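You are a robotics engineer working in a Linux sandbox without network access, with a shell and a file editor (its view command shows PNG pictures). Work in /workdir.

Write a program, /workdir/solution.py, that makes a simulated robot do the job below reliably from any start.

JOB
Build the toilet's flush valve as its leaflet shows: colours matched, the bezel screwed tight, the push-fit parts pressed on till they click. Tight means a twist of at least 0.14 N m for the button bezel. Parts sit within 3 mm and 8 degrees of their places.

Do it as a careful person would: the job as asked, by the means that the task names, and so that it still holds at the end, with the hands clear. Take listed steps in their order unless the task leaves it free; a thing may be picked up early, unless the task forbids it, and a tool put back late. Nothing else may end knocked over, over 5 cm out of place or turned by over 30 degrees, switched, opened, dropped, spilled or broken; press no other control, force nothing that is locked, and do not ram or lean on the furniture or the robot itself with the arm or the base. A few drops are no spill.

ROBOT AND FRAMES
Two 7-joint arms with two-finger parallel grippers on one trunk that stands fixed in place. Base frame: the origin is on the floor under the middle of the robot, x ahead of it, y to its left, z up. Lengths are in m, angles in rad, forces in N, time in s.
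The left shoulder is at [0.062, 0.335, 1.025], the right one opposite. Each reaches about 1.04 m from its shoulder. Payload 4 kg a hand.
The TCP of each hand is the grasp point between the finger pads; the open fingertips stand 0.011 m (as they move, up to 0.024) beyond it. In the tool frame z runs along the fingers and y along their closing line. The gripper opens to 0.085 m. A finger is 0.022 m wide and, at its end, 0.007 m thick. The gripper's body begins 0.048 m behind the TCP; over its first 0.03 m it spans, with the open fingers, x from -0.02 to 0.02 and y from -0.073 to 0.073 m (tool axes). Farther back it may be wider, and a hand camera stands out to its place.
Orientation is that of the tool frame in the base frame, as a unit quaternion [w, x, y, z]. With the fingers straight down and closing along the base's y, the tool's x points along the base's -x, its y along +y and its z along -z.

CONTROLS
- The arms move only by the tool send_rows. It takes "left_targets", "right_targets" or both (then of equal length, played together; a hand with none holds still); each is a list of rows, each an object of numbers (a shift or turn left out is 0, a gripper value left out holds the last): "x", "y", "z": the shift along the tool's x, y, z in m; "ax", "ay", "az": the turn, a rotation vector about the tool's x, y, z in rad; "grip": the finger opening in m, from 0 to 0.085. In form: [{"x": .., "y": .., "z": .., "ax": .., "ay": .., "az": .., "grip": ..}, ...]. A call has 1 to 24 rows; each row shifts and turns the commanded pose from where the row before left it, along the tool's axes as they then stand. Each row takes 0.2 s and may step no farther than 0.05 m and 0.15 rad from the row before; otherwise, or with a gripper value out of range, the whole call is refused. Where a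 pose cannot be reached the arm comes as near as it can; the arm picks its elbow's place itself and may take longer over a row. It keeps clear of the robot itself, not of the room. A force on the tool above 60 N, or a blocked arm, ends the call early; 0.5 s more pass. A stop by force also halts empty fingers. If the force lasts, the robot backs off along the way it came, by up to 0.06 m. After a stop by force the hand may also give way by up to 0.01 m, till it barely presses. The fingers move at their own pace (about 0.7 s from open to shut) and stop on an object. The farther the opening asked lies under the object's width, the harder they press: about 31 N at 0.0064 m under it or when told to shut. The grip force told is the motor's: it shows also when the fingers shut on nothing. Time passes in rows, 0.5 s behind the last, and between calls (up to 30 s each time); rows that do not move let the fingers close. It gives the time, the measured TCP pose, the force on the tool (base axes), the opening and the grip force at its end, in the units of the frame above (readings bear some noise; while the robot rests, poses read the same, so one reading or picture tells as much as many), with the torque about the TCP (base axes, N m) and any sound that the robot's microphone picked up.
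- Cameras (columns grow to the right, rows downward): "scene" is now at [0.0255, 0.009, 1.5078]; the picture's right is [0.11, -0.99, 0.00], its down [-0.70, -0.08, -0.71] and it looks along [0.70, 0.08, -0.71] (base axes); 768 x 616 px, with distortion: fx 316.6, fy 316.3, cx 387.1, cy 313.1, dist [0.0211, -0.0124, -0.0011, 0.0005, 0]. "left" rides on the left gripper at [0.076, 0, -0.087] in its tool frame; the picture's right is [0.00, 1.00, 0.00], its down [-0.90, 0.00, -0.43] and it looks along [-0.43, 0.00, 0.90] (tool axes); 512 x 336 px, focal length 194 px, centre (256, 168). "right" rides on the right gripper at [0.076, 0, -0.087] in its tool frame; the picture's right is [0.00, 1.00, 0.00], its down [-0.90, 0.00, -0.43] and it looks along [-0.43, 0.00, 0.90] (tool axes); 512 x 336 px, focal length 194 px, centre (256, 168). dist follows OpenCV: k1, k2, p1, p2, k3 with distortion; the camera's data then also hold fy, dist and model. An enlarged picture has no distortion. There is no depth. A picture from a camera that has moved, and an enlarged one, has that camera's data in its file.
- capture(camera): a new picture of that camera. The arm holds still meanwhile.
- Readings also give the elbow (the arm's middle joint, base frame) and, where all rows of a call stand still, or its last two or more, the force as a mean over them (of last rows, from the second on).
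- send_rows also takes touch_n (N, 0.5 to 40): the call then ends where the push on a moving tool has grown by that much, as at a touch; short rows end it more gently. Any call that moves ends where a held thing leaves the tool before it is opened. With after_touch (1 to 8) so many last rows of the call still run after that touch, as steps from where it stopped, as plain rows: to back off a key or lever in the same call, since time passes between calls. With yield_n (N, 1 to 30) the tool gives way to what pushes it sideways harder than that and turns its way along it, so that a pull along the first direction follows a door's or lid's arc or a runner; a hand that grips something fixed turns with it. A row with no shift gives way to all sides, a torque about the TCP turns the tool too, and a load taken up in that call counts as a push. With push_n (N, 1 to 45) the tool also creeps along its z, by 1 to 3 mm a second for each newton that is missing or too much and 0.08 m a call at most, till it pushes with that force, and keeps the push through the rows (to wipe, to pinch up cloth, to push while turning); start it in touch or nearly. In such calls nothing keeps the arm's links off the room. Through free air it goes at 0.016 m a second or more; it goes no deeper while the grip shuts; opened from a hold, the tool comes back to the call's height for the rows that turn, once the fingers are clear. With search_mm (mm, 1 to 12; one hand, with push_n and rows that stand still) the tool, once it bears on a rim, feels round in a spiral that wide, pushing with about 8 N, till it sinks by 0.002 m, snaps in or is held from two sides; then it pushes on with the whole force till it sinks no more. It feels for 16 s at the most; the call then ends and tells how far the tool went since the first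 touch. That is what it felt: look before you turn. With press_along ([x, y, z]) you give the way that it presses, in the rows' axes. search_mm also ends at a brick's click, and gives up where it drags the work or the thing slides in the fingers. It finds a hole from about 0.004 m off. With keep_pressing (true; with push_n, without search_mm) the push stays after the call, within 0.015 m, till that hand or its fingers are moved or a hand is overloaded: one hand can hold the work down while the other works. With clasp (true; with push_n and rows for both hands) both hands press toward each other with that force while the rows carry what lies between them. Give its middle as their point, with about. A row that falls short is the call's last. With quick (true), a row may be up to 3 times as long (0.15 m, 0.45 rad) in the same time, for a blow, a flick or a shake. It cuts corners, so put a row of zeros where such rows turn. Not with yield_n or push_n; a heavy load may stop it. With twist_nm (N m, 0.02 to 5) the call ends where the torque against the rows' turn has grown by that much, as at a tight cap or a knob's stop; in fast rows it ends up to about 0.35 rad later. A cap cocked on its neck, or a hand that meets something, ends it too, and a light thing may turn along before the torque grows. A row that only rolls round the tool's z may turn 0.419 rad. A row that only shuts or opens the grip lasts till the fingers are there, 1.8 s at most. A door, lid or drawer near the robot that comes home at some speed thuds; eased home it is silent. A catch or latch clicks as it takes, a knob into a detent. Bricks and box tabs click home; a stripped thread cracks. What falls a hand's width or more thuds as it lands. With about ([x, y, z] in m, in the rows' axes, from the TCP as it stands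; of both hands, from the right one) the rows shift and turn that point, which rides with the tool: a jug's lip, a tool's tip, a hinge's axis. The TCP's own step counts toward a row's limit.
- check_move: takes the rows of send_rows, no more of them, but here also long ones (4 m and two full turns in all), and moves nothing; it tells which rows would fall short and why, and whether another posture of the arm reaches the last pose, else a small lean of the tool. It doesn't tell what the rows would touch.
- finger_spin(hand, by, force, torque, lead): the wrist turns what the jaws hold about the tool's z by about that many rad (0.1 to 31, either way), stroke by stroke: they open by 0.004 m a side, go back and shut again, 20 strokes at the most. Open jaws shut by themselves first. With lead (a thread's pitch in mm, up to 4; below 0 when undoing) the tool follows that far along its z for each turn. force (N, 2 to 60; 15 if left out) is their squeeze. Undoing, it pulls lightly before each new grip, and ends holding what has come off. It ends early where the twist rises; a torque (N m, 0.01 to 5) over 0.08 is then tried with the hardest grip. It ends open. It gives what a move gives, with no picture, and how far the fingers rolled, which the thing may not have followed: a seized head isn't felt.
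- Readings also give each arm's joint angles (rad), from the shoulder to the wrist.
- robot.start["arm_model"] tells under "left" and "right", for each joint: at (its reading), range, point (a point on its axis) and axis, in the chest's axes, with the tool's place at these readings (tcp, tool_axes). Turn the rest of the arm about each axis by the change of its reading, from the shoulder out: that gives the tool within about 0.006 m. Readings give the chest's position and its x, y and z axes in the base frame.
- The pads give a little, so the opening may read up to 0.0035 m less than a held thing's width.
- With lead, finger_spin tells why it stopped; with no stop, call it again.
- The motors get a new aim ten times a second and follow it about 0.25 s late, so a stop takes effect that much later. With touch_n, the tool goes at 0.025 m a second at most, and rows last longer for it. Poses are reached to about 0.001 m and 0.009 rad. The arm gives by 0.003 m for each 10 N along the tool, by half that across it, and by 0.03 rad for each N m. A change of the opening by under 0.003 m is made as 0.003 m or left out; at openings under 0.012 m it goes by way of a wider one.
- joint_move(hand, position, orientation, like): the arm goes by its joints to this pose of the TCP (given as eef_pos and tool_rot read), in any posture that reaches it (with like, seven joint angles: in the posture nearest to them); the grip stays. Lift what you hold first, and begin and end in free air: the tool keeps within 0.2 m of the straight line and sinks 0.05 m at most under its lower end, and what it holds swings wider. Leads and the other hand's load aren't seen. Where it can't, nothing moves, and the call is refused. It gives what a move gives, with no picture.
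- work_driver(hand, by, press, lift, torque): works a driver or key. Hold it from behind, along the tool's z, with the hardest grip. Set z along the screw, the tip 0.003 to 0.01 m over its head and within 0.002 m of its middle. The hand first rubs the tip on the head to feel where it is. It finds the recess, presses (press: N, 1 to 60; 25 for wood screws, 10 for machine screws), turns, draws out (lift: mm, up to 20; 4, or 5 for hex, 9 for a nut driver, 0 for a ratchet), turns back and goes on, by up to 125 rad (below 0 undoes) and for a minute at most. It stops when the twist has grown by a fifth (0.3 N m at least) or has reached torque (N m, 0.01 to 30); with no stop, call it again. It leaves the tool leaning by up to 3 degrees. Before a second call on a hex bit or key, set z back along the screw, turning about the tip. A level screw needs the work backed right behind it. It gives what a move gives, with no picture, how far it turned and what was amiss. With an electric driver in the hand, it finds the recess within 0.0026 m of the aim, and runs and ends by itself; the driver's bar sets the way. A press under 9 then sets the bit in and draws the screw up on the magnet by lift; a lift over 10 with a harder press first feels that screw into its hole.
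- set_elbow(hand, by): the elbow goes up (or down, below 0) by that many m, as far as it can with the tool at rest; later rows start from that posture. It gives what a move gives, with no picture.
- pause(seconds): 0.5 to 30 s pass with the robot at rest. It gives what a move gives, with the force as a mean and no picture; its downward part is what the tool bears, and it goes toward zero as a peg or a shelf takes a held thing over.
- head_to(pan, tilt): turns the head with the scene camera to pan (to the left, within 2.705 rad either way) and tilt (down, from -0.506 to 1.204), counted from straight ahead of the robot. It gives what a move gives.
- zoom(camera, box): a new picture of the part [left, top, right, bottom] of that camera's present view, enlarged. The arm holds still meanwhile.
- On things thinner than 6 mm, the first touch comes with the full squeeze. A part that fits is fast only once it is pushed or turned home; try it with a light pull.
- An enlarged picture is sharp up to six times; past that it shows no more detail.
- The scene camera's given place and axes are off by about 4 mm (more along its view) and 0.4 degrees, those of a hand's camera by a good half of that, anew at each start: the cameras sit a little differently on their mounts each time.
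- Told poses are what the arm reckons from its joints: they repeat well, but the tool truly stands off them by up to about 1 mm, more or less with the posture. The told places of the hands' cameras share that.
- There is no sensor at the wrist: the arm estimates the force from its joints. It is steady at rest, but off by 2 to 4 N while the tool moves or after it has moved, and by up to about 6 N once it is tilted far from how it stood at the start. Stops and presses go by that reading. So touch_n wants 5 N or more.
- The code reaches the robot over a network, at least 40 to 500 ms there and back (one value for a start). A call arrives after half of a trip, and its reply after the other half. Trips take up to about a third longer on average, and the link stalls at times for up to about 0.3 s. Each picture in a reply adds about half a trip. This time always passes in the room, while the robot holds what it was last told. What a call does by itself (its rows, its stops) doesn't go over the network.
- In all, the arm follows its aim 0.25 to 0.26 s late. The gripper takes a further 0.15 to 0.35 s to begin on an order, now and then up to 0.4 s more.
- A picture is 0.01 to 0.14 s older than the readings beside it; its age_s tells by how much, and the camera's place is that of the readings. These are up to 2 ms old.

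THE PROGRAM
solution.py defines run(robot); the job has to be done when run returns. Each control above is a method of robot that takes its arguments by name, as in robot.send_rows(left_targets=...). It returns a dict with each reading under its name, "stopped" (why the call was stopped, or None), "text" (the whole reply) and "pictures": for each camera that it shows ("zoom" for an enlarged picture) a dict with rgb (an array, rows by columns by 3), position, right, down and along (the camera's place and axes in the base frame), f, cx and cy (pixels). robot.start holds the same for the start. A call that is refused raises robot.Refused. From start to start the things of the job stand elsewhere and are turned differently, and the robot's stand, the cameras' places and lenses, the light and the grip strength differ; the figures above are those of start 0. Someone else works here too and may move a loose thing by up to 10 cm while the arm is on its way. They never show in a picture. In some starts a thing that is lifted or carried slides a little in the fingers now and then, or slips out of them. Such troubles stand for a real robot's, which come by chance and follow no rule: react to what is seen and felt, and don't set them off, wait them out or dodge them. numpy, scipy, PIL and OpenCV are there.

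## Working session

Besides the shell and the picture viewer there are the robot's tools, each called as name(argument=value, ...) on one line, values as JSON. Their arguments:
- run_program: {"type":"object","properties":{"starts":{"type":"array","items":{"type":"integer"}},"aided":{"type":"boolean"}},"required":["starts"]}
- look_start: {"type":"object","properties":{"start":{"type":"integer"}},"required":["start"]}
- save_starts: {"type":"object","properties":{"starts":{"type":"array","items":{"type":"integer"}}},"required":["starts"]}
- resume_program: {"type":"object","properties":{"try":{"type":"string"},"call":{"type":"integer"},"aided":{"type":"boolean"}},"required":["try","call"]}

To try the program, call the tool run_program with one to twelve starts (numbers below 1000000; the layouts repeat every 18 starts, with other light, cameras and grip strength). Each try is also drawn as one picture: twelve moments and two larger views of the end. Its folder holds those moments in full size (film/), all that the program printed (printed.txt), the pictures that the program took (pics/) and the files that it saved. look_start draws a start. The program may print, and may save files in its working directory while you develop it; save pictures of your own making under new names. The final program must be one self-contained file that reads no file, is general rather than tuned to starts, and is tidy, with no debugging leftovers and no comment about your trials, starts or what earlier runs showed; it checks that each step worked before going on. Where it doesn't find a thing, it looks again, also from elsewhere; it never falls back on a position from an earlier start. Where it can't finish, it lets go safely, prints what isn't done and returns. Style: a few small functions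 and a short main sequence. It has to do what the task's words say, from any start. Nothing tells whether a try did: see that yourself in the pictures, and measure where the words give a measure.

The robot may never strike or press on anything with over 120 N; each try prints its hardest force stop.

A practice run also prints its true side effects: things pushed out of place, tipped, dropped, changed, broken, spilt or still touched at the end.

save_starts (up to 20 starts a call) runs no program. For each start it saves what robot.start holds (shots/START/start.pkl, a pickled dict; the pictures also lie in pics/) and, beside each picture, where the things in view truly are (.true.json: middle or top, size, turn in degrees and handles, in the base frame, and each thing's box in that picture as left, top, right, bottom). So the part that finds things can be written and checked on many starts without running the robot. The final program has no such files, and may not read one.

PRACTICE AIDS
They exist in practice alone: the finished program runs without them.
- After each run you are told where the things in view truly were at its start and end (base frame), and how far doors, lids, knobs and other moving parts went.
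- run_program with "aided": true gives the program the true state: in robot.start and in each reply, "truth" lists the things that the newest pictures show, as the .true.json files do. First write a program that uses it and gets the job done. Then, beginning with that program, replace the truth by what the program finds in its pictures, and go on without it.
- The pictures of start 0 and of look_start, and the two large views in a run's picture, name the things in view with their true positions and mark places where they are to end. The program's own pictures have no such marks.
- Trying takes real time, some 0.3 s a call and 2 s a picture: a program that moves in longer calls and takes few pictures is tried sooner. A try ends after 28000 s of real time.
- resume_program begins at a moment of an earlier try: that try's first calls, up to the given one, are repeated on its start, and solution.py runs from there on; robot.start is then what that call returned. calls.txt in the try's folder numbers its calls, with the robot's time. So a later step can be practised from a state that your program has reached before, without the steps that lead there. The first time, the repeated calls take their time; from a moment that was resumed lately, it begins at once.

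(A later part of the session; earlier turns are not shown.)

```bash
cd /workdir && cat dev/p/00_head.py dev/p/10_shapes.py dev/p/15_tables.py
```

```text
"""Builds the toilet's flush valve on its jig, in the order of the leaflet.

Every part is a turned shape. It is found by matching its edges in the hand cameras' pictures,
taken with a grip that is planned clear of its surroundings, lined up on the jig by eye, pressed
home by force and then looked at again. Lengths are in m, except in the shape tables (mm).
"""
import itertools
import re
from contextlib import suppress
from dataclasses import dataclass
from functools import cache, cached_property, lru_cache, partial
from operator import itemgetter

import cv2
import numpy as np
from scipy.spatial.transform import Rotation

MM = 0.001
MM_AND_DEGREES = np.repeat([MM, np.pi / 180], 3)
UP = np.array([0.0, 0.0, 1.0])
PLAY = 6 * MM  # how much wider than a part the fingers open
first = itemgetter(0)


class Trouble(Exception):
    """A step did not go as it should."""


# ------------------------------------------------------------------------------------ geometry

def frame(place=(0, 0, 0), axes=np.eye(3)):
    """A pose, or many."""
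    pose = np.zeros((*np.broadcast_shapes(np.shape(place)[:-1], np.shape(axes)[:-2]), 4, 4))
    pose[..., :3, :3], pose[..., :3, 3], pose[..., 3, 3] = axes, place, 1
    return pose


def turn(vector):
    return Rotation.from_rotvec(vector).as_matrix()


def carry(pose, points):
    return np.asarray(points) @ pose[:3, :3].T + pose[:3, 3]


def local(pose, points):
    return (np.asarray(points) - pose[:3, 3]) @ pose[:3, :3]


def shifted(pose, by):
    return frame(pose[..., :3, 3] + by, pose[..., :3, :3])


def raised(pose, by):
    return shifted(pose, np.multiply.outer(by, UP))


def distance(pose, other):
    return np.linalg.norm((pose - other)[..., :3, 3], axis=-1)


def unit(vectors):
    return vectors / (np.linalg.norm(vectors, axis=-1, keepdims=True) + 1e-12)


def wrap(angle):
    return (angle + np.pi) % (2 * np.pi) - np.pi


def heading(vector):
    return np.arctan2(vector[..., 1], vector[..., 0])


def tilt(pose):
    return np.arccos(np.clip(pose[2, 2], -1, 1))


def aim(yaw, lean, roll=0.0):
    """Tool axes: fingers down, camera side toward yaw, then leant so that the camera side rises."""
    return turn([0, 0, yaw]) @ turn([roll, 0, 0]) @ turn([0, -lean, 0]) @ np.diag([1.0, -1, -1])


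def aim_angles(axes):
    yaw, roll, pitch = Rotation.from_matrix(axes @ np.diag([1.0, -1, -1])).as_euler("ZXY")
    return np.array([yaw, -pitch, roll])


# -------------------------------------------------------------------------------------- shapes

def ring(radius, height, angles):
    return np.stack(np.broadcast_arrays(radius * np.cos(angles), radius * np.sin(angles), height), -1)


def round_angles(radius, gap, least=12):
    return np.linspace(0, 2 * np.pi, max(least, int(2 * np.pi * radius / gap)), endpoint=False)


class Turned:
    """A body of revolution; its profile runs anticlockwise in (radius, height)."""

    def __init__(self, colour, profile, at=(0, 0, 0)):
        self.colour = colour
        self.start = np.reshape(profile, (-1, 2)) * MM
        self.run = np.roll(self.start, -1, 0) - self.start
        self.normal = unit(self.run[:, ::-1] * [1, -1])
        self.at, self.skin = np.array(at) * MM, cache(self.skin)

    def placed(self, pose):
        """The shape, without its colour, as it stands on an upright thing at that pose."""
        return Turned(None, self.start / MM, carry(pose, self.at) / MM)

    def edges(self, eye):
        """Points on its rims and silhouettes, with the edge's direction and the way out."""
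        eye, found = eye - self.at, []
        for (r, z), run, normal, before in zip(self.start, self.run, self.normal, np.roll(self.normal, 1, 0)):
            if r > 0 and normal @ before < 0.95:
                far = np.linalg.norm(eye - z * UP)
                angles = round_angles(r, min(3.5 * MM, np.clip(r / 8, 0.007 * far, 0.02 * far)), 20)
                found.append((ring(r, z, angles), ring(1, 0, angles + np.pi / 2),
                              ring(*unit(normal + before), angles)))
            if normal[0] > 0.3 and run[1] > 3 * MM:
                swing = (r + normal[1] / normal[0] * (z - eye[2])) / (np.hypot(*eye[:2]) + 1e-9)
                count = int(run[1] / (3 * MM))
                share = (np.arange(count) + 0.5) / count
                for side in (-1, 1) if abs(swing) < 1 else ():
                    angles = np.full(count, heading(eye) + side * np.arccos(swing))
                    found.append((ring(r + share * run[0], z + share * run[1], angles),
                                  ring(*unit(run), angles), ring(*normal, angles)))
        points, along, out = map(np.concatenate, zip(*found))
        return points + self.at, along, out

    def skin(self, gap):
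        """Points all over its surface, with the way out."""
        found = []
        for start, run, normal in zip(self.start, self.run, self.normal):
            count = int(np.linalg.norm(run) / gap) + 1
            for r, z in start + np.outer(np.arange(count) + 0.5, run) / count:
                if r > 0:
                    angles = round_angles(r, gap, 6)
                    found.append((ring(r, z, angles), ring(*normal, angles)))
        points, out = map(np.concatenate, zip(*found))
        return points + self.at, out

    def hides(self, points, eye):
        x, y, z = (points - self.at).T[:, :, None]
        ray = (eye - points).T[:, :, None]
        (r, height), (widen, rise) = self.start.T, self.run.T
        t0, t1 = (height - z) / (ray[2] + 1e-9), rise / (ray[2] + 1e-9)
        x, y = x + t0 * ray[0], y + t0 * ray[1]
        a = t1 ** 2 * (ray[0] ** 2 + ray[1] ** 2) - widen ** 2 + 1e-18
        b = t1 * (x * ray[0] + y * ray[1]) - r * widen
        square = b * b - a * (x * x + y * y - r * r)
        share = (-b + np.sqrt(np.abs(square)) * np.array([-1, 1])[:, None, None]) / a
        return ((square > 0) & (share >= 0) & (share <= 1) & (t0 + share * t1 > 0)).any((0, 2))


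class Block:
    """A box between two corners. It hides things and is in the way, but gives no edges to match."""

    def __init__(self, colour, low, high):
        self.colour, self.low, self.high = colour, np.array(low) * MM, np.array(high) * MM
        self.skin = cache(self.skin)

    def edges(self, eye):
        return np.zeros((3, 0, 3))

    def skin(self, gap):
        ticks = (np.linspace(low, high, int((high - low) / gap) + 2) for low, high in zip(self.low, self.high))
        points = np.reshape(np.meshgrid(*ticks), (3, -1)).T
        out = 1.0 * (points == self.high) - (points == self.low)
        return points[out.any(1)], unit(out[out.any(1)])

    def holds(self, points):
        return ((points > self.low) & (points < self.high)).all(-1)

    def hides(self, points, eye):
        ray = eye - points + 1e-12
        one, other = (self.low - points) / ray, (self.high - points) / ray
        enter, leave = np.minimum(one, other).max(1), np.maximum(one, other).min(1)
        return (enter < leave) & (leave > 0) & (enter < 0.9)


class Rim(Block):
    """A thin wall that gives the edges of its top."""

    def edges(self, eye):
        points, out = self.skin(8 * MM)
        keep = (out[:, 2] > 0) & (np.count_nonzero(out, axis=1) == 2)
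        return points[keep], unit(np.cross(UP, out[keep])), out[keep]


@dataclass
class Thing:
    """Shapes at a pose."""
    shapes: list
    pose: np.ndarray

    def at(self, pose):
        return Thing(self.shapes, pose)

    @cached_property
    def middle(self):
        return self.cloud(8 * MM).mean(0)

    def moved(self, move, about):
        """The thing after a shift and a turn that are given in the frame about."""
        return self.at(about @ frame(move[:3], turn(move[3:])) @ np.linalg.inv(about) @ self.pose)

    def flipped(self):
        """The same thing, end over end."""
        length = local(self.pose, self.cloud())[:, 2].max()
        return self.at(self.pose @ frame(UP * length, turn([0, np.pi, 0])))

    def apart(self, other):
        """How far this thing's middle or ends lie from the other's."""
        return np.linalg.norm(self.cloud(20 * MM) - other.cloud(20 * MM), axis=1).max()

    def hides(self, points, eye):
        points, eye = local(self.pose, points), local(self.pose, eye)
        return np.any([shape.hides(points, eye) for shape in self.shapes], 0)

    def shows(self, points, out, eye, screens):
        points = points + 0.3 * MM * out
        return ~np.any([thing.hides(points, eye) for thing in (self, *screens)], 0)

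    def edges(self, eye, screens=()):
        found = [shape.edges(local(self.pose, eye)) for shape in self.shapes]
        points, along, out = (np.concatenate(each) @ self.pose[:3, :3].T for each in zip(*found))
        points += self.pose[:3, 3]
        seen = self.shows(points, out, eye, screens)
        return points[seen], along[seen]

    def patches(self, eye, gap, screens=()):
        """Visible surface points that face the eye, by colour."""
        found = {}
        for shape in self.shapes:
            if shape.colour:
                points, out = shape.skin(gap)
                points, out = carry(self.pose, points), out @ self.pose[:3, :3].T
                facing = np.sum(out * unit(eye - points), 1) > 0.35
                points, out = points[facing], out[facing]
                found.setdefault(shape.colour, []).append(points[self.shows(points, out, eye, screens)])
        return {colour: np.concatenate(each) for colour, each in found.items() if sum(map(len, each))}

    def outlines(self, margin):
        """For each shape, points round it at that margin."""
        skins = (shape.skin(6 * MM) for shape in self.shapes)
        return [carry(self.pose, points + margin * out) for points, out in skins]

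    def cloud(self, gap=4 * MM):
        return carry(self.pose, np.concatenate([shape.skin(gap)[0] for shape in self.shapes]))


def dot(colour, inner, outer, at):
    return Turned(colour, [inner, 0, outer, 0, outer, 0.01, inner, 0.01], at)


def tray(colour, *pegs):
    """A tray with pegs, each as (x, y, radius, top)."""
    return [Block(colour, (-96, -126, 0), (96, 126, 4)),
            *(Rim(None, (x, -130, 0), (x + 3.5, 130, 13.5)) for x in (-100, 96.5)),
            *(Rim(None, (-100, y, 0), (100, y + 3.5, 13.5)) for y in (-130, 126.5)),
            *(Turned(None, [0, 4, r, 4, r, top, 0, top], (x, y, 0)) for x, y, r, top in pegs)]


def guide_rod(colour, y):
    return Turned(colour, [0, 30, 2.8, 30, 2.85, 88, 2.3, 88, 2.2, 96.7, 0, 97], (-70, y, 0))


def push_rod(colour):
    return [Turned(colour, [0, 0, 2, 0, 2.8, 0.8, 2.8, 28, 6, 28, 6, 38.8, 4.8, 40, 0, 40])]


def button(colour, r, mark):
    return [Turned(None, [0, 12, 6.3, 12, 6.3, 0, r, 0, r, 19, r - 1, 20, 0, 20]), dot(colour, 0, mark, (0, 0, 20))]


def float_body(colour, h):
    return [Turned(colour, [3.8, 1.2, 5, 0, 16, 0, 18, 2, 18, h - 2, 16, h, 5, h, 3.8, h - 1.2])]


JIG = [Turned("white", [0, 14, 40.3, 14, 40.3, 21.4, 36, 23, 36.1, 30.2, 25, 30.2, 25, 36.4, 22.8, 36.5, 23.1, 30,
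                        5.1, 30, 5.1, 78.5, 3, 80, 0, 80]),
       Turned("white", [7.7, 14, 18, 14, 18, 29.7, 11, 30.2, 11, 45.4, 7.7, 46], (80, 0, 0)),
       guide_rod("blue", 28), guide_rod("green", -28),
       Block("white", (-88, -46, 14), (-52, 46, 30)), Block("white", (-52, -12, 14), (64, 12, 26)),
       Block("tan", (-115, -70, 0), (115, 70, 14))]
TRAYS = [tray("blue", (50, -85, 10.5, 24), (-50, -85, 12, 13)),
         tray("grey", (60, 90, 7.5, 22), (55, -30, 6.5, 28), (55, -90, 6.5, 28))]
SHAPES = {
    "washer": [Turned("red", [5.7, 1, 6.5, 0, 21.5, 0, 21.6, 4.4, 20.8, 5, 6.4, 5, 5.6, 4])],
    "piston": [Turned("grey", [5.7, 0, 21, 0, 21, 3, 12.05, 3, 12.05, 81, 11, 82, 5.6, 82])],
    "cage": [Turned("white", [25.3, 1.5, 26.5, 0, 29.1, 0, 29.1, 100, 26.5, 100, 25.5, 98.5])],
    "head": [Turned("black", [0, 0, 24.4, 0, 25, 1, 25, 8, 28.5, 8, 28.5, 20, 24.5, 20, 24.5, 33, 23.5, 34, 0, 34]),
             dot("blue", 4.5, 8.55, (-10.7, 0, 34)), dot("green", 4.5, 8.55, (13.3, 0, 34))],
    "bezel": [Turned(None, [25, 0, 29.05, 0, 29.05, 16.8, 27.55, 18, 25.35, 18, 24.8, 17.4])],
    "blue rod": push_rod("blue"), "green rod": push_rod("green"),
    "large button": button("blue", 12.5, 5.6), "small button": button("green", 9, 4.1),
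    "blue float": float_body("blue", 44), "green float": float_body("green", 30),
    "stop": [Turned("orange", [0, 9, 2.6, 9, 2.6, 0.2, 7.85, 0.2, 7.85, 12.8, 0, 12.8])],
    "tube": [Turned("white", [11.3, 1.2, 12.4, 0, 14.6, 0, 14.6, 95, 12.4, 95, 11.3, 93.8])],
    "funnel": [Turned("yellow", [8, 0, 11, 0, 11, 10, 15, 10, 21, 25, 21, 36, 18.4, 36, 18.4, 25, 8, 13])],
}
CAGE_WINDOWS = [Turned(None, [28.6, -0.3, 29.1, 0, 28.6, 0.3], (0, 0, edge)) for edge in (12, 37.5)]
GRIPS = {  # bands to hold a part by, the best first: bottom, top, width
    "washer": [(0, 5, 42)], "piston": [(30, 82, 23.4)], "cage": [(40, 100, 57)], "head": [(8, 20, 57)],
    "bezel": [(0, 18, 57)], "blue rod": [(28, 39, 12), (12, 28, 5.6)], "green rod": [(28, 39, 12), (12, 28, 5.6)],
    "large button": [(0, 19, 25)], "small button": [(0, 19, 18)], "blue float": [(2, 42, 36)],
    "green float": [(2, 28, 36)], "stop": [(0, 12, 16)], "tube": [(0, 95, 28)], "funnel": [(25, 36, 42)],
}
EITHER_WAY_UP = {"washer", "blue float", "green float", "tube"}


@dataclass(frozen=True)
class Step:
    """A step of the leaflet (mm, N). The part meets what it goes onto at mouth over its seat."""
    part: str
    onto: str
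    seat: tuple
    mouth: float
    slides: float = 0    # from this far over its seat it slides home by itself
    click: int = 0       # the most that a push fit is pressed with
    fingers: float = 0   # how far apart the fingers press on its top
    wobbly: bool = False  # it does not stand on its seat till it has clicked

    @property
    def name(self):
        return self.part if self.part != "stop" else f"stop of the {'blue' if self.seat[1] > 0 else 'green'} float"


STEPS = [Step("washer", "jig", (0, 0, 30), 50, slides=20, fingers=24),
         Step("piston", "jig", (0, 0, 35), 45, slides=10, fingers=10),
         Step("cage", "jig", (0, 0, 30), 6.5, click=40, fingers=46),
         Step("head", "cage", (0, 0, 92), 8, click=38),
         Step("bezel", "head", (0, 0, 20), 14),
         Step("blue rod", "head", (-10.7, 0, 6), 28, slides=20),
         Step("green rod", "head", (13.3, 0, 6), 28, slides=20),
         Step("large button", "blue rod", (0, 0, 28), 12, click=22, wobbly=True),
         Step("small button", "green rod", (0, 0, 28), 12, click=22, wobbly=True),
         Step("blue float", "jig", (-70, 28, 30), 67, slides=50, fingers=18),
         Step("green float", "jig", (-70, -28, 30), 67, slides=50, fingers=18),
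         Step("stop", "jig", (-70, 28, 88), 9, click=22, wobbly=True),
         Step("stop", "jig", (-70, -28, 88), 9, click=22, wobbly=True),
         Step("tube", "jig", (80, 0, 30), 16, click=34, fingers=20),
         Step("funnel", "tube", (0, 0, 85), 10, click=34, fingers=33)]
SEATED = 2.5 * MM               # how far over its seat a part may seem to be
PITCH, THREAD = 2 * MM, 6 * MM  # of the bezel
HEAD_LEAD = np.radians(5.5)     # the head goes on this far anticlockwise; the tight bezel takes it back
HEAD_LIMIT = np.radians(6)      # how far the head may end off its heading
```

```bash
cd /workdir && cat dev/p/20_views.py dev/p/25_survey.py dev/p/27_find.py dev/p/30_hand.py
```

```text
# ------------------------------------------------------------------------------------ pictures

HUES = {"red": (2, 14, 0.5), "orange": (24, 10, 0.7), "tan": (34, 9, 0.35), "yellow": (45, 10, 0.65),
        "green": (118, 40, 0.27), "blue": (225, 20, 0.35)}


def ramp(value, low, high):
    return np.clip((value - low) / (high - low), 0, 1)


def disc(radius):
    return cv2.getStructuringElement(cv2.MORPH_ELLIPSE, (int(2 * radius + 1),) * 2)


def grain(slopes):
    """Each pixel's edge as a complex number: twice its normal's angle, of length 1 on a clear edge."""
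    strength = cv2.dilate(np.sum(np.abs(slopes) ** 2, -1), np.ones((3, 3)))
    return (np.sum(slopes ** 2, -1) / (strength + 0.015 ** 2)).astype(np.complex64)[..., None].view(np.float32)


def grain_weights(directions):
    """Factors that make the grain of edges along these directions real and positive."""
    return -np.exp(-2j * heading(directions)).astype(np.complex64)


class View:
    """A hand camera's picture. Its mount is the camera's offset from its told place."""

    def __init__(self, picture, mount, hand):
        axes = Rotation.from_matrix(np.transpose([picture[k] for k in ("right", "down", "along")]))
        self.told, self.mount, self.hand = frame(picture["position"], axes.as_matrix()), mount, hand
        self.lens = np.array([[picture["f"], 0, picture["cx"] - 0.5], [0, picture["f"], picture["cy"] - 0.5],
                              [0, 0, 1]])
        rgb = cv2.GaussianBlur(picture["rgb"].astype(np.float32) / 255, (0, 0), 0.7)
        self.image, self.size = np.sqrt(rgb + 0.01), np.array(rgb.shape[1::-1])

    @property
    def pose(self):
        return self.told @ self.mount

    @property
    def eye(self):
        return self.pose[:3, 3]

    def pixels(self, points):
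        points = local(self.pose, points) @ self.lens.T
        return (points[..., :2] / np.maximum(points[..., 2:], 1e-3)).astype(np.float32)

    def holds(self, points, margin=3):
        pixels = self.pixels(points)
        return ((pixels > margin) & (pixels < self.size - margin)).all(-1)

    def sample(self, image, points):
        return cv2.remap(image, self.pixels(points), None, cv2.INTER_LINEAR, borderMode=cv2.BORDER_REPLICATE)

    def slopes(self):
        return [cv2.Sobel(self.image, cv2.CV_32F, *way, scale=0.125) for way in ((1, 0), (0, 1))]

    @cached_property
    def grain(self):
        across, down = self.slopes()
        return grain(across + 1j * down)

    def level_grain(self):
        """The grain as it lies on a level plane, in the base's axes."""
        across, down = self.slopes()
        u, v = np.meshgrid(*((np.arange(n) - c) / self.lens[0, 0] for n, c in zip(self.size, self.lens[:2, 2])))
        right, below, ahead = self.pose[0, :3] + 1j * self.pose[1, :3]
        return grain(across * (right - u * ahead)[..., None] + down * (below - v * ahead)[..., None])

    def clear(self, screens):
        """1 where neither the hand nor one of the screens is in the picture."""
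        mask = np.ones(self.size[::-1], np.float32)
        for thing in (self.hand, *screens):
            for points in thing.outlines(4 * MM):
                if local(self.pose, points)[:, 2].min() > 0.01:
                    cv2.fillConvexPoly(mask, cv2.convexHull(self.pixels(points).astype(int)), 0)
        return mask

    def colour(self, name, points=None):
        """How much each pixel, or each of these points, looks like that colour, from 0 to 1."""
        shades = self.image if points is None else self.sample(self.image, points[None])
        hue, saturation, value = cv2.split(cv2.cvtColor(shades ** 2, cv2.COLOR_RGB2HSV))
        if name == "black":
            return ramp(value, 0.6, 0.35) * ramp(saturation * value, 0.16, 0.08)
        if name in ("white", "grey"):
            return ramp(saturation, 0.45, 0.3) * ramp(value, *((0.15, 0.4) if name == "white" else (0.05, 0.15)))
        middle, width, least = HUES[name]
        off = np.abs((hue - middle + 180) % 360 - 180)
        return ramp(off, width * 1.3, width * 0.7) * ramp(saturation, least - 0.1, least + 0.05)

    def ways(self, points, along):
        return grain_weights(self.pixels(points + MM * along) - self.pixels(points))

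    def support(self, thing, moves, about, blur, screens):
        """How well the picture's edges agree with the thing's, for each of many small moves of it."""
        points, along = thing.edges(self.eye, (self.hand, *screens))
        keep = np.flatnonzero(self.holds(points))
        if not len(keep):
            return np.zeros(len(moves))
        points, along = (each[keep[::len(keep) // 250 + 1]] for each in (points, along))
        blur = max(blur * self.lens[0, 0] / local(self.pose, points)[:, 2].mean(), 0.3)
        moved = carry(about, local(about, points) @ turn(-moves[:, 3:]) + moves[:, None, :3])
        found = self.sample(cv2.GaussianBlur(self.grain, (0, 0), blur), moved).view(np.complex64)[..., 0]
        return (found @ self.ways(points, along)).real

    def match(self, thing, reach, screens=()):
        """For each visible edge point: the way across the edge, how far off the picture has it, how clearly."""
        points, along = thing.edges(self.eye, (self.hand, *screens))
        across = np.cross(along, unit(points - self.eye))
        keep = self.holds(points) & (np.linalg.norm(across, axis=1) > 0.15)
        points, across = points[keep], unit(across[keep])
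        if not len(points):
            return points, across, np.zeros(0), np.zeros(0)
        pixel = local(self.pose, points)[:, 2] / self.lens[0, 0]
        along = np.cross(across, unit(points - self.eye))
        width = max(reach / pixel.mean(), 1.2)
        steps = np.arange(-np.ceil(2 * width) - 3, np.ceil(2 * width) + 4) / 2
        lines = points[:, None] + steps[:, None] * (across * pixel[:, None])[:, None]
        shades = sum(self.sample(self.image, lines + (k * along * pixel[:, None])[:, None]) for k in (-2, 0, 2)) / 3
        slope = np.linalg.norm(shades[:, 2:] - shades[:, :-2], axis=2)
        left, peak, right = slope[:, :-2], slope[:, 1:-1], slope[:, 2:]
        offsets = steps[2:-2] + np.clip((right - left) / (4 * (2 * peak - left - right) + 1e-9), -0.25, 0.25)
        clear = ((peak >= left) & (peak >= right)) * peak ** 2 / (peak ** 2 + 0.02 ** 2)
        found = self.sample(self.grain, lines[:, 2:-2]).view(np.complex64)[..., 0]
        clear *= np.exp(-(offsets / width) ** 2) * ramp(np.cos(np.angle(found * self.ways(points, along)[:, None])), 0, 0.9)
        best = np.arange(len(points)), clear.argmax(1)
        return points, across, offsets[best] * pixel, clear[best]


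def search(guess, views, spans, about, screens=()):
    """Tries shifts (mm) and turns (degrees) of a thing up to spans; gives the one that agrees best."""
    cloud, moved = local(about, guess.cloud(8 * MM)), np.zeros(6)
    scale = np.array([1, 1, 1, *(np.linalg.norm(np.cross(cloud, axis), axis=1).max() for axis in np.eye(3))])
    spans = np.array(spans) * MM_AND_DEGREES * scale + 1e-9
    while spans.max() > 0.7 * MM:
        step = max(spans.max() / 12, 0.3 * MM)
        while np.prod(2 * (spans // step) + 1) > 2500:
            step *= 1.1
        moves = step * np.array(list(itertools.product(*(np.arange(-n, n + 1) for n in spans // step))))
        thing, pivot = guess.moved(moved, about), about @ frame(moved[:3])
        scores = sum(view.support(thing, moves / scale, pivot, step / 2, screens) for view in views)
        moved += moves[np.argmax(scores * (1 - 0.1 * np.sum((moves / spans) ** 2, 1)))] / scale
        spans = np.minimum(spans, min(2.2 * step, 0.6 * spans.max()))
    return moved


def locate(guess, views, spans, screens=(), about=None):
    """Searches a thing in the views, then fits it to its edges. Its apparent size is trusted to two percent."""
    about = frame(guess.middle) if about is None else about
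    moved, slack = search(guess, views, spans, about, screens), np.array(spans) * MM_AND_DEGREES / 3 + 1e-6
    for reach in np.array([1, 0.7, 0.5, 0.4, 0.3]) * MM:
        thing = guess.moved(moved, about)
        points, across, offsets, clear = map(np.concatenate, zip(*(v.match(thing, reach, screens) for v in views)))
        lever, way = local(about, points) - moved[:3], across @ about[:3, :3]
        size = 0.02 * np.sum((points - thing.middle) * across, 1)
        rows = np.column_stack([np.hstack([way, np.cross(lever, way)]) * slack, size])
        moved += slack * robust_step(rows, offsets, clear, reach, np.append(moved / slack, 0))[:6]
    return guess.moved(moved, about)


def calibrate(guess, views):
    """Fits a standing thing and, with it, the mount of the one camera that took the views."""
    slack = np.tile(MM_AND_DEGREES, 2) * [5, 5, 5, 0.05, 0.05, 3, 3, 3, 3, 0.35, 0.35, 0.35]
    moved, thing, about = np.zeros(12), guess, frame(guess.middle)
    for span, reach in (12, 2), (6, 1.3), (0, 1), (0, 0.7), (0, 0.5), (0, 0.4):
        found = []
        for view in views:
            seen, axes = thing.moved(search(thing, [view], [span, span, 0, 0, 0, span / 2], about), about), view.pose[:3, :3]
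            points, across, offsets, clear = view.match(seen, reach * MM)
            offsets += np.sum(across * (points - carry(thing.pose, local(seen.pose, points))), 1)
            rows = np.hstack([across, np.cross(points - thing.middle, across),
                              -across @ axes, -np.cross(points - view.eye, across) @ axes])
            found.append((rows * slack, offsets, clear))
        moved += slack * robust_step(*map(np.concatenate, zip(*found)), reach * MM, moved / slack)
        thing, views[0].mount[:] = guess.moved(moved[:6], about), frame(moved[6:9], turn(moved[9:]))
    return thing


def robust_step(rows, offsets, clear, reach, moved):
    """Least squares that discounts stray matches and holds each unknown near zero."""
    step = np.zeros(rows.shape[1])
    for _ in range(3):
        weights = clear / (reach ** 2 + (2 * (offsets - rows @ step)) ** 2)
        step = np.linalg.solve((rows.T * weights) @ rows + np.eye(len(step)), (rows.T * weights) @ offsets - moved)
    return step


def edge_likeness(thing, views, screens=()):
    """How well the views bear out a thing's edges of every direction, from 0 to 1."""
    clear, ways = [], []
    for view in views:
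        points, across, _, found = view.match(thing, 0.4 * MM, screens)
        clear.extend(found)
        ways.extend(view.ways(points, across))
    weights = np.maximum(np.outer(np.exp(2j * np.pi * np.arange(6) / 6), ways).real, 0) ** 2
    shares = weights @ clear / (weights.sum(1) + 1)
    return (shares.mean() + shares.min()) / 2


def likeness(thing, views, screens=()):
    """How well the views bear out a thing's edges and colours, from 0 to 1."""
    colours = {}
    for view in views:
        for name, points in thing.patches(view.eye, 4 * MM, (view.hand, *screens)).items():
            points = points[view.holds(points)]
            if len(points):
                colours.setdefault(name, []).extend(view.colour(name, points)[0])
    shares = [ramp(np.mean(each), -0.1, 0.5) for each in colours.values()]
    return edge_likeness(thing, views, screens) * min([1, *shares])


def best_fit(guesses, view, spans, screens=(), about=None, trust=0.85):
    """Fits a thing from each guess, trusting all but the first less. Gives the best edge likeness, and that fit."""
    fits = [locate(guess, [view], spans, screens, about) for guess in guesses]
    likely = np.array([edge_likeness(fit, [view], screens) for fit in fits])
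    aside = np.linalg.norm([(fit.middle - guesses[0].middle)[:2] for fit in fits], axis=1)
    best = np.argmax(likely * np.where(np.arange(len(fits)), trust, 1) * (1 - 0.4 * ramp(aside, MM, 2.5 * MM)))
    return likely[best], fits[best]


# -------------------------------------------------------------------------------------- survey

class Survey:
    """Views laid over each other on level planes, where an edge adds up only at its true height."""
    CELL, RISE, LOW, SHAPE = 1.5 * MM, 3 * MM, np.array([0.36, -0.66]), (350, 890)

    def __init__(self, views, screens=()):
        self.views, self.masks = views, [view.clear(screens) for view in views]

    @lru_cache(3)
    def layer(self, name):
        if name == "edges":
            return [cv2.GaussianBlur(view.level_grain(), (0, 0), 0.8) * 1.5 * mask[..., None]
                    for view, mask in zip(self.views, self.masks)]
        return [mask * view.colour(name) for view, mask in zip(self.views, self.masks)]

    def overlay(self, images, height):
        """The sum of one image for each view, on the plane at that height."""
        grid = np.array([[0, self.CELL, self.LOW[0]], [self.CELL, 0, self.LOW[1]], [0, 0, height], [0, 0, 1]])
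        return sum(cv2.warpPerspective(image, view.lens @ np.linalg.inv(view.pose)[:3] @ grid, self.SHAPE[::-1],
                                       flags=cv2.INTER_LINEAR | cv2.WARP_INVERSE_MAP)
                   for view, image in zip(self.views, images)).ravel()

    @lru_cache(24)
    def cover(self, level):
        return np.float16(self.overlay(self.masks, level * self.RISE) + 1)

    @lru_cache(120)
    def plane(self, name, level):
        """The mean of a layer on a level, in hundredths: a row of one or two channels for each cell."""
        total = self.overlay(self.layer(name), level * self.RISE).reshape(np.prod(self.SHAPE), -1)
        return np.int8(np.clip(100 * total / self.cover(level)[:, None], -127, 127))

    def counter(self):
        """Roughly the counter's height: a little under the plane on which the most edges add up."""
        levels = np.arange(0.7 // self.RISE, 0.96 // self.RISE, 2)
        sharpness = np.array([np.sum(np.hypot(*self.plane("edges", level).T / 100) ** 4) for level in levels])
        return np.average(levels, weights=(sharpness / sharpness.max()) ** 8) * self.RISE - 6 * MM

    def foreign(self, things, floor):
        """Spots on the counter that lack the colour which it has round these things."""
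        around = np.concatenate([points[::9] for thing in things for points in thing.outlines(15 * MM)])
        around[:, 2], odd = floor, []
        for view, mask in zip(self.views, self.masks):
            tint, seen = unit(view.image), view.holds(around) & (view.sample(mask, around[None])[0] > 0.5)
            usual = np.median(view.sample(tint, around[None])[0, seen], 0) if seen.any() else tint
            odd.append(mask * ramp(np.linalg.norm(tint - usual, axis=2), 0.06, 0.12))
        solid = np.uint8(self.overlay(odd, floor) > 0.65 * self.overlay(self.masks, floor) + 0.3)
        return self.places(np.flatnonzero(cv2.morphologyEx(solid.reshape(self.SHAPE), cv2.MORPH_OPEN, disc(2))))

    def gather(self, name, points, weights, cells):
        """The mean of a layer at these points, for the points moved to each of the cells."""
        pick = slice(None, None, len(points) // (60 if name == "edges" else 12) + 1)
        steps = np.rint(points[pick] / [self.CELL, self.CELL, self.RISE]).astype(int)
        return sum(np.float32(self.plane(name, level).take(cells + i * self.SHAPE[1] + j, 0, mode="wrap")).dot(weight)
                   for (i, j, level), weight in zip(steps, weights[pick])) / (100 * len(steps))

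    def places(self, cells):
        i, j = np.divmod(cells, self.SHAPE[1])
        return np.stack([self.LOW[0] + i * self.CELL, self.LOW[1] + j * self.CELL, 0 * i], -1)

    def cells(self, taken):
        """The cells that no round shape of these things covers."""
        free = np.ones(self.SHAPE, np.uint8)
        for thing in taken:
            for shape, points in zip(thing.shapes, thing.outlines(0)):
                if isinstance(shape, Turned):
                    outline = np.rint((points[:, 1::-1] - self.LOW[::-1]) / self.CELL).astype(int)
                    cv2.fillConvexPoly(free, cv2.convexHull(outline), 0)
        return np.flatnonzero(free)

    def sightings(self, thing, cells):
        """The two likeliest places, with scores, for a thing that is posed over the base's origin."""
        eye, scores = 9 * UP, np.ones(len(cells), np.float32)
        for name, points in sorted(thing.patches(eye, 4 * MM).items(), key=lambda item: len(item[1])):
            share = self.gather(name, points, np.ones((len(points), 1), np.float32), cells)
            cells, scores = cells[share > 0.2], (scores * np.minimum(share + 0.4, 1))[share > 0.2]
        points, along = thing.edges(eye)
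        weights = grain_weights(along).conj()[:, None].view(np.float32)
        scores, places = scores * self.gather("edges", points, weights, cells), self.places(cells)
        for _ in range(2 if len(cells) else 0):
            best = scores.argmax()
            yield scores[best], thing.at(shifted(thing.pose, places[best]))
            scores[np.linalg.norm(places - places[best], axis=1) < 12 * MM] = -1

    def best_views(self, thing, count=6):
        cloud = thing.cloud(8 * MM)
        views = [view for view in self.views if view.holds(cloud).mean() > 0.7]
        return sorted(views, key=lambda view: np.linalg.norm(view.eye - cloud.mean(0)))[:count]

    def find(self, guesses, spans, taken=()):
        """The best sighting of any of the guesses, fitted to the views, and its likeness."""
        cells, tried, found = self.cells(taken), [], [(0, None)]
        sightings = [sighting for guess in guesses for sighting in self.sightings(guess, cells)]
        for _, thing in sorted(sightings, key=lambda sighting: -sighting[0]):
            alike = [other for other in tried if np.linalg.norm(other.middle - thing.middle) < 15 * MM]
            if len(tried) < 7 and len(alike) < 3 and all(thing.apart(other) > 8 * MM for other in alike):
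                views = self.best_views(thing)
                if len(views) > 1:
                    tried.append(thing)
                    thing = locate(thing, views, spans, taken)
                    found.append((likeness(thing, views, taken), thing))
        return max(found, key=first)

    def find_standing(self, shapes, floor, yaws, rise):
        guesses = [Thing(shapes, frame(UP * floor, turn(UP * yaw))) for yaw in np.radians(yaws)]
        likely, thing = self.find(guesses, [4, 4, rise, 0, 0, 4])
        if likely < 0.05:
            raise Trouble("the jig and the trays are not all to be seen")
        return thing

    def find_part(self, name, floor, taken):
        """Looks for a part upright first, then on its side or upside down. Gives its likeness and the part."""
        headings, spin, best = np.arange(0, 360, 10), 10 * (name == "head"), (0, None)
        upright = [(way, 0, rise) for way in (headings if spin else [0]) for rise in (1, 4, 8, 13, 18, 30)]
        lying = [(way, 90, rise) for way in headings for rise in (2, 8, 15, 30)]
        inverted = [(0, 180, rise) for rise in (1, 4, 8, 15, 30)]
        askew = [(way, lean, 2) for way in headings for lean in (30, 60, 75, 105, 120)]
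        for poses, turns, credit in (upright, [0, 0, spin], 1.15), (lying, [9, 9, 9], 1), \
                (inverted, [0, 0, 0], 0.9), (askew, [9, 9, 9], 0.9):
            guesses = [resting(SHAPES[name], turn(UP * np.radians(way)) @ turn([0, np.radians(lean), 0]),
                               floor + rise * MM) for way, lean, rise in poses]
            likely, part = self.find(guesses, [3, 3, 4, *turns], taken)
            best = max(best, (likely * credit, part), key=first)
            if best[0] > 0.5:
                break
        return best

    def right_way_round(self, name, part):
        """Settles which end is the top, where the outline does not tell."""
        if name == "cage" and tilt(part.pose) > 1:
            views = self.best_views(part)
            return max(part, part.flipped(), key=lambda way: likeness(Thing(CAGE_WINDOWS, way.pose), views, [part]))
        return part.flipped() if name in EITHER_WAY_UP and part.pose[:3, 2] @ [-0.5, 0, 1] < 0 else part


def resting(shapes, axes, floor):
    thing = Thing(shapes, frame(axes=axes))
    return thing.at(shifted(thing.pose, UP * (floor - thing.cloud().min(0)[2]) - thing.middle * [1, 1, 0]))


# ------------------------------------------------------------------------------------ the hand

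def fingertip(opening):
    """How far the fingertips stand beyond the TCP."""
    return np.sqrt(0.0568 ** 2 - (opening / 2 - 0.00544) ** 2) - 0.032


def hand_blocks(opening):
    """The hand at that opening, in the tool frame."""
    y, z = opening / 2 / MM, fingertip(opening) / MM
    middle = (y + 25 + 62) / 2
    finger = [((-11, y, z - 38), (11, y + 7.5, z)), ((-8, y + 7, z - 44), (8, y + 13.5, z - 6)),
              ((-14, y, z - 52), (14, y + 20, z - 36)), ((-14, y + 15, z - 60), (14, max(y + 33, middle - 6), z - 41)),
              ((-14, y + 19, z - 76), (14, max(y + 31, middle + 7), z - 56)), ((-14, 30, z - 103), (14, 70, z - 74)),
              ((-19, min(y + 1, y / 2 + 8), z - 70), (19, y + 13, z - 52))]
    mirrored = [((x0, -y1, z0), (x1, -y0, z1)) for (x0, y0, z0), (x1, y1, z1) in finger]
    body = [((-19, -32, -102), (19, 32, -48)), ((-38, -24, -200), (38, 24, -100)), ((-26, -38, -200), (26, 38, -100)),
            ((-53, -18, -121), (-30, 18, -81)), ((60, -14, -120), (100, 14, -90)), ((30, -47, -167), (81, 47, -135)),
            ((-45, -45, -360), (45, 45, -200))]
    return [Block(None, *corners) for corners in finger + mirrored + body]


def hand_cloud(width, opening):
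    """Points on the hand, all the way from that opening till it grips that width."""
    pads = [block.skin(4 * MM)[0] for block in hand_blocks(width)[0:14:7]]
    rest = [block.skin(5 * MM if block.high[2] > -0.02 else 11 * MM) for block in hand_blocks(opening)]
    grown = [points + out * 3 * MM * (points[:, 2:] < -0.025) for points, out in rest]
    return np.concatenate(pads + grown).astype(np.float32)


@dataclass
class Grasp:
    """The tool's pose in a part's frame, the width that it grips and how poor a hold that is."""
    tool: np.ndarray
    width: float
    flaw: float


@cache
def grasps(name):
    """All sound ways to hold a part, with the closing line across its axis."""
    body, found = Thing(SHAPES[name], frame()).cloud(2 * MM), []
    for rank, (bottom, top, width) in enumerate(GRIPS[name]):
        tip, blocks = fingertip(width * MM), hand_blocks((width + 2) * MM)
        band = np.outer(np.arange(bottom + 0.25, top, 0.5) * MM, UP)
        for lean in np.arange(-2.4, 2.41, 0.15):
            corner = np.clip(-np.sin(lean) / 0.55, -1, 1)
            heights = np.linspace(bottom - 2, top - 3, 7) + 5 * (abs(lean) > 1.6)
            on_pad = [(8 * corner, 2), (7 * corner, 4.5), (0, 9), (-7 * corner, 2.5)]
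            for (x, back), height in itertools.product(on_pad, heights):
                tool = frame(UP * height * MM - aim(0, lean) @ [x * MM, 0, tip - back * MM], aim(0, lean))
                x, _, z = local(tool, band).T
                depth = np.min([11 * MM - abs(x), tip - z, z - tip + 34 * MM], 0)
                held = 0.5 * ramp(depth, 0, 3 * MM).sum()
                inside = local(tool, body)
                inside = np.concatenate([inside, inside[inside[:, 2] < -0.01] - 5 * MM * UP])
                if held >= 3.5 and not any(block.holds(inside).any() for block in blocks):
                    found.append(Grasp(tool, width * MM, 3 * rank + 6 * max(0, 1 - held / min(top - bottom, 16)) ** 2))
    return found
```

```bash
cd /workdir && cat dev/p/40_arm.py dev/p/50_terrain.py
```

```text
# ------------------------------------------------------------------------------------- the arm

class Link:
    """Calls the robot and listens: clicks counts the parts heard to go home, less those heard to come off."""

    def __init__(self, robot):
        self.robot, self.clicks = robot, 0

    def __call__(self, control, **arguments):
        try:
            reply = getattr(self.robot, control)(**arguments)
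        except self.robot.Refused as refusal:
            raise Trouble(f"the robot refused a call: {refusal}") from refusal
        for sound in re.findall("snap|click|pop", " ".join(re.findall("heard:.*", reply["text"]))):
            self.clicks += -1 if sound == "pop" else 1
        return reply


class Arm:
    """One arm with its gripper and camera."""
    UPPER, LOWER, WRIST = 0.4208, 0.3143, 0.3095
    POSTURE = [-0.25, -0.4, 0.2, 1.88, -0.15, 1.2, 0.48]  # at rest, with the elbow up

    def __init__(self, link, side):
        self.link, self.side, self.sign = link, side, 1 if side == "left" else -1
        self.shoulder = np.array([0.062, 0.335 * self.sign, 1.025])
        self.reply, self.mount = link("pause", seconds=0.5), np.eye(4)
        self.load, self.width = None, 0.0  # the held part in the tool's frame, and its width
        whole = View(link("capture", camera=side)["pictures"][side], self.mount, None)
        self.camera, self.lens, self.size = np.linalg.inv(self.pose) @ whole.told, whole.lens, whole.size
        self.rest = self.with_eye_at([0.36, 0.42 * self.sign, 1.28], aim(0, 0.5))

    def read(self, name):
        return np.array(self.reply[f"{self.side}_{name}"])

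    @property
    def pose(self):
        return frame(self.read("eef_pos"), Rotation.from_quat(np.roll(self.read("tool_rot"), -1)).as_matrix())

    @property
    def opening(self):
        return float(np.clip(self.read("width"), 0, 0.085))

    @property
    def at_rest(self):
        return distance(self.pose, self.rest) < 0.02

    @property
    def held(self):
        return self.load.at(self.pose @ self.load.pose)

    def cloud(self):
        """Points on the hand and its load, in the tool's frame."""
        load = [self.load.cloud(3 * MM)] if self.load else []
        return np.concatenate([hand_cloud(self.opening, self.opening), *load], dtype=np.float32)

    def wrist(self, poses):
        return poses[..., :3, 3] - self.WRIST * poses[..., :3, 2] - self.shoulder

    def strain(self, poses):
        """How near each pose is to the arm's limits: 0 in comfort, over 1 out of reach."""
        shape, poses = poses.shape[:-2], poses.reshape(-1, 4, 4)
        wrist = self.wrist(poses)
        far = np.linalg.norm(wrist, axis=-1)
        fold = np.clip((far ** 2 + self.LOWER ** 2 - self.UPPER ** 2) / (2 * far * self.LOWER), -1, 1)
        slope = np.arccos(wrist[:, 2] / far) + np.arccos(fold)
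        tool = turn(np.outer(slope, [0, -1, 0])) @ turn(np.outer(-heading(wrist), UP)) @ poses[:, :3, :3]
        swing, bend, roll = heading(tool[:, :, 2]), np.arccos(tool[:, 2, 2].clip(-1, 1)), heading(tool[:, 2] * [1, -1, 0])
        twist = wrap(heading(poses[:, :3, 1] @ turn(-UP * np.pi / 2)) - heading(wrist))
        return np.max([(far - 0.64) / 0.06, (0.38 - far) / 0.06, (bend - 1.7) / 0.25, (0.6 - bend) / 0.3,
                       (abs(swing) - 1.2) / 0.8, (np.maximum(abs(roll), abs(twist)) - 2.1) / 0.7, 0 * far], 0).reshape(shape)

    def in_reach(self, pose, about=None):
        """The pose, slanted outward or inward about a point (else the TCP) as far as it takes to reach it."""
        about, slants = pose[:3, 3] if about is None else about, np.arange(-12, 25) / 20
        axes = turn(np.outer(slants, unit(np.cross(about - self.shoulder, UP))))
        poses = frame(about - axes @ about, axes) @ pose
        return poses[np.argmin(abs(slants) + 3 * np.maximum(self.strain(poses), 0.7))]

    def way(self, goals, step):
        """Poses in short steps from the present one through the goals, the wrist unwinding on the way."""
        poses = [self.pose, *goals]
        stops = np.array([[*pose[:3, 3], *aim_angles(pose[:3, :3])] for pose in poses])
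        unwound = heading(self.wrist(np.array(poses)))
        unwound[0] -= self.sign * self.read("joint angles")[6]
        stops[:, 3] = unwound + wrap(stops[:, 3] - unwound)
        way = [stops[0]]
        for here, there in zip(stops, stops[1:]):
            count = max(np.linalg.norm((there - here)[:3]) / step, np.abs(there - here)[3:].sum() / 0.14)
            way.extend(np.linspace(here, there, int(count) + 2)[1:])
        return np.array([frame(stop[:3], aim(*stop[3:])) for stop in way])

    def send(self, rows, **options):
        """Plays rows; tells whether they ran to their end."""
        for start in range(0, len(rows), 24):
            self.reply = self.link("send_rows", **{f"{self.side}_targets": rows[start:start + 24]}, **options)
            if self.reply["stopped"]:
                return False
        return True

    def follow(self, poses, **options):
        steps = np.linalg.inv(poses[:-1]) @ poses[1:]
        steps = np.hstack([steps[:, :3, 3], Rotation.from_matrix(steps[:, :3, :3]).as_rotvec()])
        return self.send([dict(zip(("x", "y", "z", "ax", "ay", "az"), step)) for step in steps.tolist()], **options)

    def move(self, *goals, step=0.04, **options):
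        return self.follow(self.way(goals, step), **options)

    def go(self, *goals, step=0.04):
        arrived = self.move(*goals, step=min(step, 0.025) if self.load else step)
        self.check_grip()
        if not arrived or distance(self.pose, goals[-1]) > 12 * MM:
            raise Trouble(f"the {self.side} arm did not get there: {self.reply['stopped'] or 'out of reach'}")

    def lower(self, goal, force=6.0):
        """Sinks gently to the goal or to a touch; gives how far over the goal it ends."""
        self.move(raised(goal, min(12 * MM, self.pose[2, 3] - goal[2, 3])), goal, step=3 * MM, touch_n=force)
        return self.pose[2, 3] - goal[2, 3]

    def press(self, force, depth):
        """Pushes straight down, giving way sideways, till a click, that force or that depth. Then eases off."""
        start = aimed = self.pose
        calm, clicks = self.read("ft_force") * [1, 1, 0], self.link.clicks
        for _ in range(16):
            push = self.read("ft_force") - calm
            if self.link.clicks > clicks or push[2] > force - 2 or self.pose[2, 3] < start[2, 3] - depth:
                break
            before, aimed = aimed, shifted(aimed, (push * [0.3, 0.3, 0] - 3 * UP) * MM)
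            if not self.follow(np.array([before, aimed])):
                return
        self.follow(np.linspace(aimed, frame(self.pose[:3, 3], start[:3, :3]), 4))

    def unwind(self):
        """At rest: brings the elbow back up, since it drifts sideways as the arm works."""
        if np.abs(self.read("joint angles") - self.POSTURE).max() > 0.25:
            with suppress(Trouble):
                self.reply = self.link("joint_move", hand=self.side, position=self.read("eef_pos").tolist(),
                                       orientation=self.read("tool_rot").tolist(), like=self.POSTURE)

    def grip(self, opening):
        self.send([{"grip": float(np.clip(opening, 0, 0.085))}])

    def close_on(self, part, width):
        self.grip(width - 8 * MM)
        self.load, self.width = part.at(np.linalg.inv(self.pose) @ part.pose), width
        self.check_grip()

    def check_grip(self):
        if self.load and not -4.5 * MM < self.opening - self.width < 3 * MM:
            self.load = None
            raise Trouble("the fingers do not hold it")

    def let_go(self):
        self.grip(self.width + PLAY)
        self.load = None

    def with_eye_at(self, eye, axes):
        return frame(eye - axes @ self.camera[:3, 3], axes)

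    def spin(self, pose):
        """How far the hand is turned from facing outward, at that pose."""
        return wrap(aim_angles(pose[:3, :3])[0] - heading(pose[:3, 3] - self.shoulder))

    def vantage(self, target, far, spin, slant):
        """A comfortable pose that shows target; the hand is spun, and slants outward about as much as asked."""
        out = heading(target - self.shoulder)
        axes = aim(out, slant) @ turn(-UP * spin)
        return self.in_reach(self.with_eye_at(target - far * axes @ [-0.17, 0, 0.985], axes), target)

    def zoom(self, middle, height):
        self.reply = self.link("pause", seconds=0.5)
        half = self.size / 2 * np.clip(height / self.size[1], 1 / 6, 1)
        middle = np.clip(middle, half, self.size - half)
        picture = self.link("zoom", camera=self.side, box=[*map(float, middle - half), *map(float, middle + half)])
        return View(picture["pictures"]["zoom"], self.mount, Thing(hand_blocks(self.opening), self.pose))

    def look(self, points, margin=10 * MM):
        """An enlarged picture of these points."""
        points = local(self.pose @ self.camera, points) @ self.lens.T
        depths = np.maximum(points[:, 2:], 0.05)
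        pixels, margin = points[:, :2] / depths, margin * self.lens[0, 0] / depths
        low, high = np.clip([(pixels - margin).min(0), (pixels + margin).max(0)], 0, self.size)
        return self.zoom((low + high) / 2, max((high - low) / self.size) * self.size[1])

    def see_load(self, view):
        """Measures how the load sits between the pads: it may have slid or swung."""
        axis, across = self.held.pose[:3, 2], self.pose[:3, 1]
        about = frame(self.pose[:3, 3], np.transpose([unit(np.cross(across, axis)), across, axis]))
        about = shifted(about, self.pose[:3, 2] * (fingertip(self.opening) - 9 * MM))
        slides = [(0, z) for z in (0, 3, 6, -3, -6, -9, -12)] + [(x, z) for x in (-7, -3, 3, 7) for z in (0, -4)]
        guesses = [self.held.moved(np.array([x, 0, z, 0, 0, 0]) * MM, about) for x, z in slides]
        pads = Thing(hand_blocks(self.opening - 2 * MM)[0:14:7], self.pose)
        likely, held = best_fit(guesses, view, [2, 2, 1.5, 1, 12, 8 * (len(self.load.shapes) > 2)], [pads], about, 0.7)
        if likely < 0.15:
            raise Trouble("it does not show between the fingers")
        self.load = held.at(np.linalg.inv(self.pose) @ held.pose)

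    def overview(self):
        """A wide picture of what lies beyond the fingers."""
        return self.zoom(self.size * [0.5, 0], 0.59 * self.size[1])


# ------------------------------------------------------------------------------------ planning

class Terrain:
    """How high things stand at each spot of a millimetre grid, and how near it is to things of unknown height."""
    LOW, SHAPE = np.array([0.15, -0.75], np.float32), (850, 1500)
    MARGINS = [(1, 0.5), (2.5, 1.5), (6, 2.5), (12, 4)]  # sideways and upward, mm
    WEIGHTS = np.array([10, 1.5, 0.8, 0.5])

    def __init__(self, floor, unknown, things):
        self.floor, points = floor, np.concatenate([thing.cloud(0.9 * MM) for thing in things])
        self.ground = np.float32(floor + 35 * MM * (unknown.ravel() > 12))
        np.maximum.at(self.ground, self.cells(points), np.float32(points[:, 2]))
        self.maps = np.stack([*(cv2.dilate(self.ground.reshape(self.SHAPE), disc(sideways)) + upward * MM
                                for sideways, upward in self.MARGINS), unknown], -1).reshape(-1, 5)

    @classmethod
    def cells(cls, points):
        i, j = (np.clip(((points[..., k] - cls.LOW[k]) / MM).astype(np.int32), 0, cls.SHAPE[k] - 1) for k in (0, 1))
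        return i * cls.SHAPE[1] + j

    @classmethod
    def room(cls, free):
        """How far (mm) each spot is from the nearest that is not free."""
        return cv2.distanceTransform(np.uint8(free).reshape(cls.SHAPE), cv2.DIST_L2, 3)

    @classmethod
    def unknown(cls, known, foreign):
        """How deep (mm) each spot lies in a margin round the foreign things, or well beyond the known ones."""
        bare, beyond = np.ones((2, *cls.SHAPE), np.uint8)
        bare.flat[cls.cells(foreign)] = 0
        spots = np.divmod(cls.cells(np.concatenate([known, known * [0, 1, 1]])), cls.SHAPE[1])
        cv2.fillConvexPoly(beyond, cv2.convexHull(np.transpose(spots[::-1])), 0)
        beyond[:cls.cells(known).min() // cls.SHAPE[1]] = 0
        return np.maximum(cls.room(cls.room(bare) < 13), np.clip(cls.room(beyond) / 8 - 7, 0, 12))

    def depths(self, poses, cloud):
        """For each pose of a cloud: how far it dips under each margin and, last, into the unknown."""
        found = []
        for batch in np.array_split(np.float32(poses), len(poses) // 50 + 1):
            points = cloud @ batch[:, :3, :3].transpose(0, 2, 1) + batch[:, None, :3, 3]
            *heights, unknown = np.moveaxis(self.maps.take(self.cells(points), 0), -1, 0)
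            dips = [height - points[..., 2] for height in heights] + [unknown * (points[..., 2] < self.floor + 0.3)]
            found.append(np.transpose([dip.max(1) for dip in dips]))
        return np.concatenate(found)

    def crowding(self, poses, cloud):
        """For each pose of a cloud: 0 when well clear of everything, about 2 for a near miss, over 10 for a hit."""
        depths = self.depths(poses, cloud)
        return (ramp(depths[:, :4], 0, MM) @ self.WEIGHTS + np.maximum(depths[:, 0], 0) / MM
                + 6 * np.sqrt(depths[:, 4] / 12))

    def clear_over(self, poses, cloud):
        """The poses of a cloud, raised where it is not well over everything."""
        dips = self.depths(poses.reshape(-1, 4, 4), cloud)[:, 3].reshape(poses.shape[:-2])
        return raised(poses, np.maximum(dips + 8 * MM, 0))

    def roomy_spots(self, tray):
        """The two spots on a tray's floor that lie farthest from everything, and from each other."""
        spots = carry(tray.pose, tray.shapes[0].skin(4 * MM)[0] * [1, 1, 0] + 4 * MM * UP)
        room = self.room(self.ground < spots[0, 2] + 3 * MM).flat[self.cells(spots)]
        best = spots[room.argmax()]
        return best, spots[np.minimum(room, np.linalg.norm(spots - best, axis=1) / (2 * MM)).argmax()]

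    def settled(self, thing):
        """The thing at rest on what lies under it, if that is near."""
        cloud = thing.cloud(2 * MM)
        lowest = cloud[cloud[:, 2] < cloud[:, 2].min() + MM]
        drop = min(np.percentile(self.ground[self.cells(lowest)], [50, 90]) - cloud[:, 2].min(), key=abs)
        return thing.at(shifted(thing.pose, UP * drop * (-9 * MM < drop < 9 * MM)))


SPINS = frame(axes=turn(np.outer(np.radians(np.arange(0, 360, 10)), UP)))


@dataclass
class Plan:
    """An arm, a grasp, the tool's pose in the part's frame and, if it can't go straight to its seat, a stopover."""
    cost: float
    arm: Arm
    grasp: Grasp
    tool: np.ndarray
    stopover: np.ndarray


def efforts(arms, options, pose, terrain, rise):
    """The cost of holding a part at that pose and of lifting it by rise, for each arm, grasp and spin."""
    tools = pose @ SPINS @ np.array([grasp.tool for grasp in options])[:, None]
    widths, slant = np.array([[grasp.width] for grasp in options]), np.arccos(-tools[..., 2, 2].clip(-1, 1))
    strain = np.array([np.maximum(arm.strain(tools), arm.strain(raised(tools, rise))) for arm in arms])
    sound = (strain < 1) & (slant < 1.3) & (abs(tools[..., 2, 1]) < 0.15)
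    costs = np.where(sound, 4 * strain ** 2 + slant ** 4 + 0.5 * slant ** 2, np.inf)
    for width in np.unique(widths):
        chosen = sound.any(0) & (widths == width)
        costs[:, chosen] += terrain.crowding(tools[chosen], hand_cloud(width, width + PLAY))
    return costs + [[grasp.flaw / 2] for grasp in options]


def poor_view(arm, name, grasp):
    """A cost for a grasp in which the camera sees the part's foot too flatly, or a rod's tip behind its head."""
    x, _, z = (grasp.tool @ arm.camera)[:3, 3]
    slope = abs(x) / max(z, MM)
    return min(2.5 * max(slope - 0.8, 0), 6) + 6 * max(1 - slope / 0.35, 0) * ("rod" in name)


def best_plan(arms, name, taking, putting, stopover=None):
    """The cheapest grasp for both ends of a carry. Only the head's turn about its axis matters."""
    costs = taking + (putting if name == "head" else putting.min(-1, keepdims=True))
    arm, grasp, spin = np.unravel_index(costs.argmin(), costs.shape)
    grasp = grasps(name)[grasp]
    return Plan(costs.min(), arms[arm], grasp, SPINS[spin] @ grasp.tool, stopover)
```

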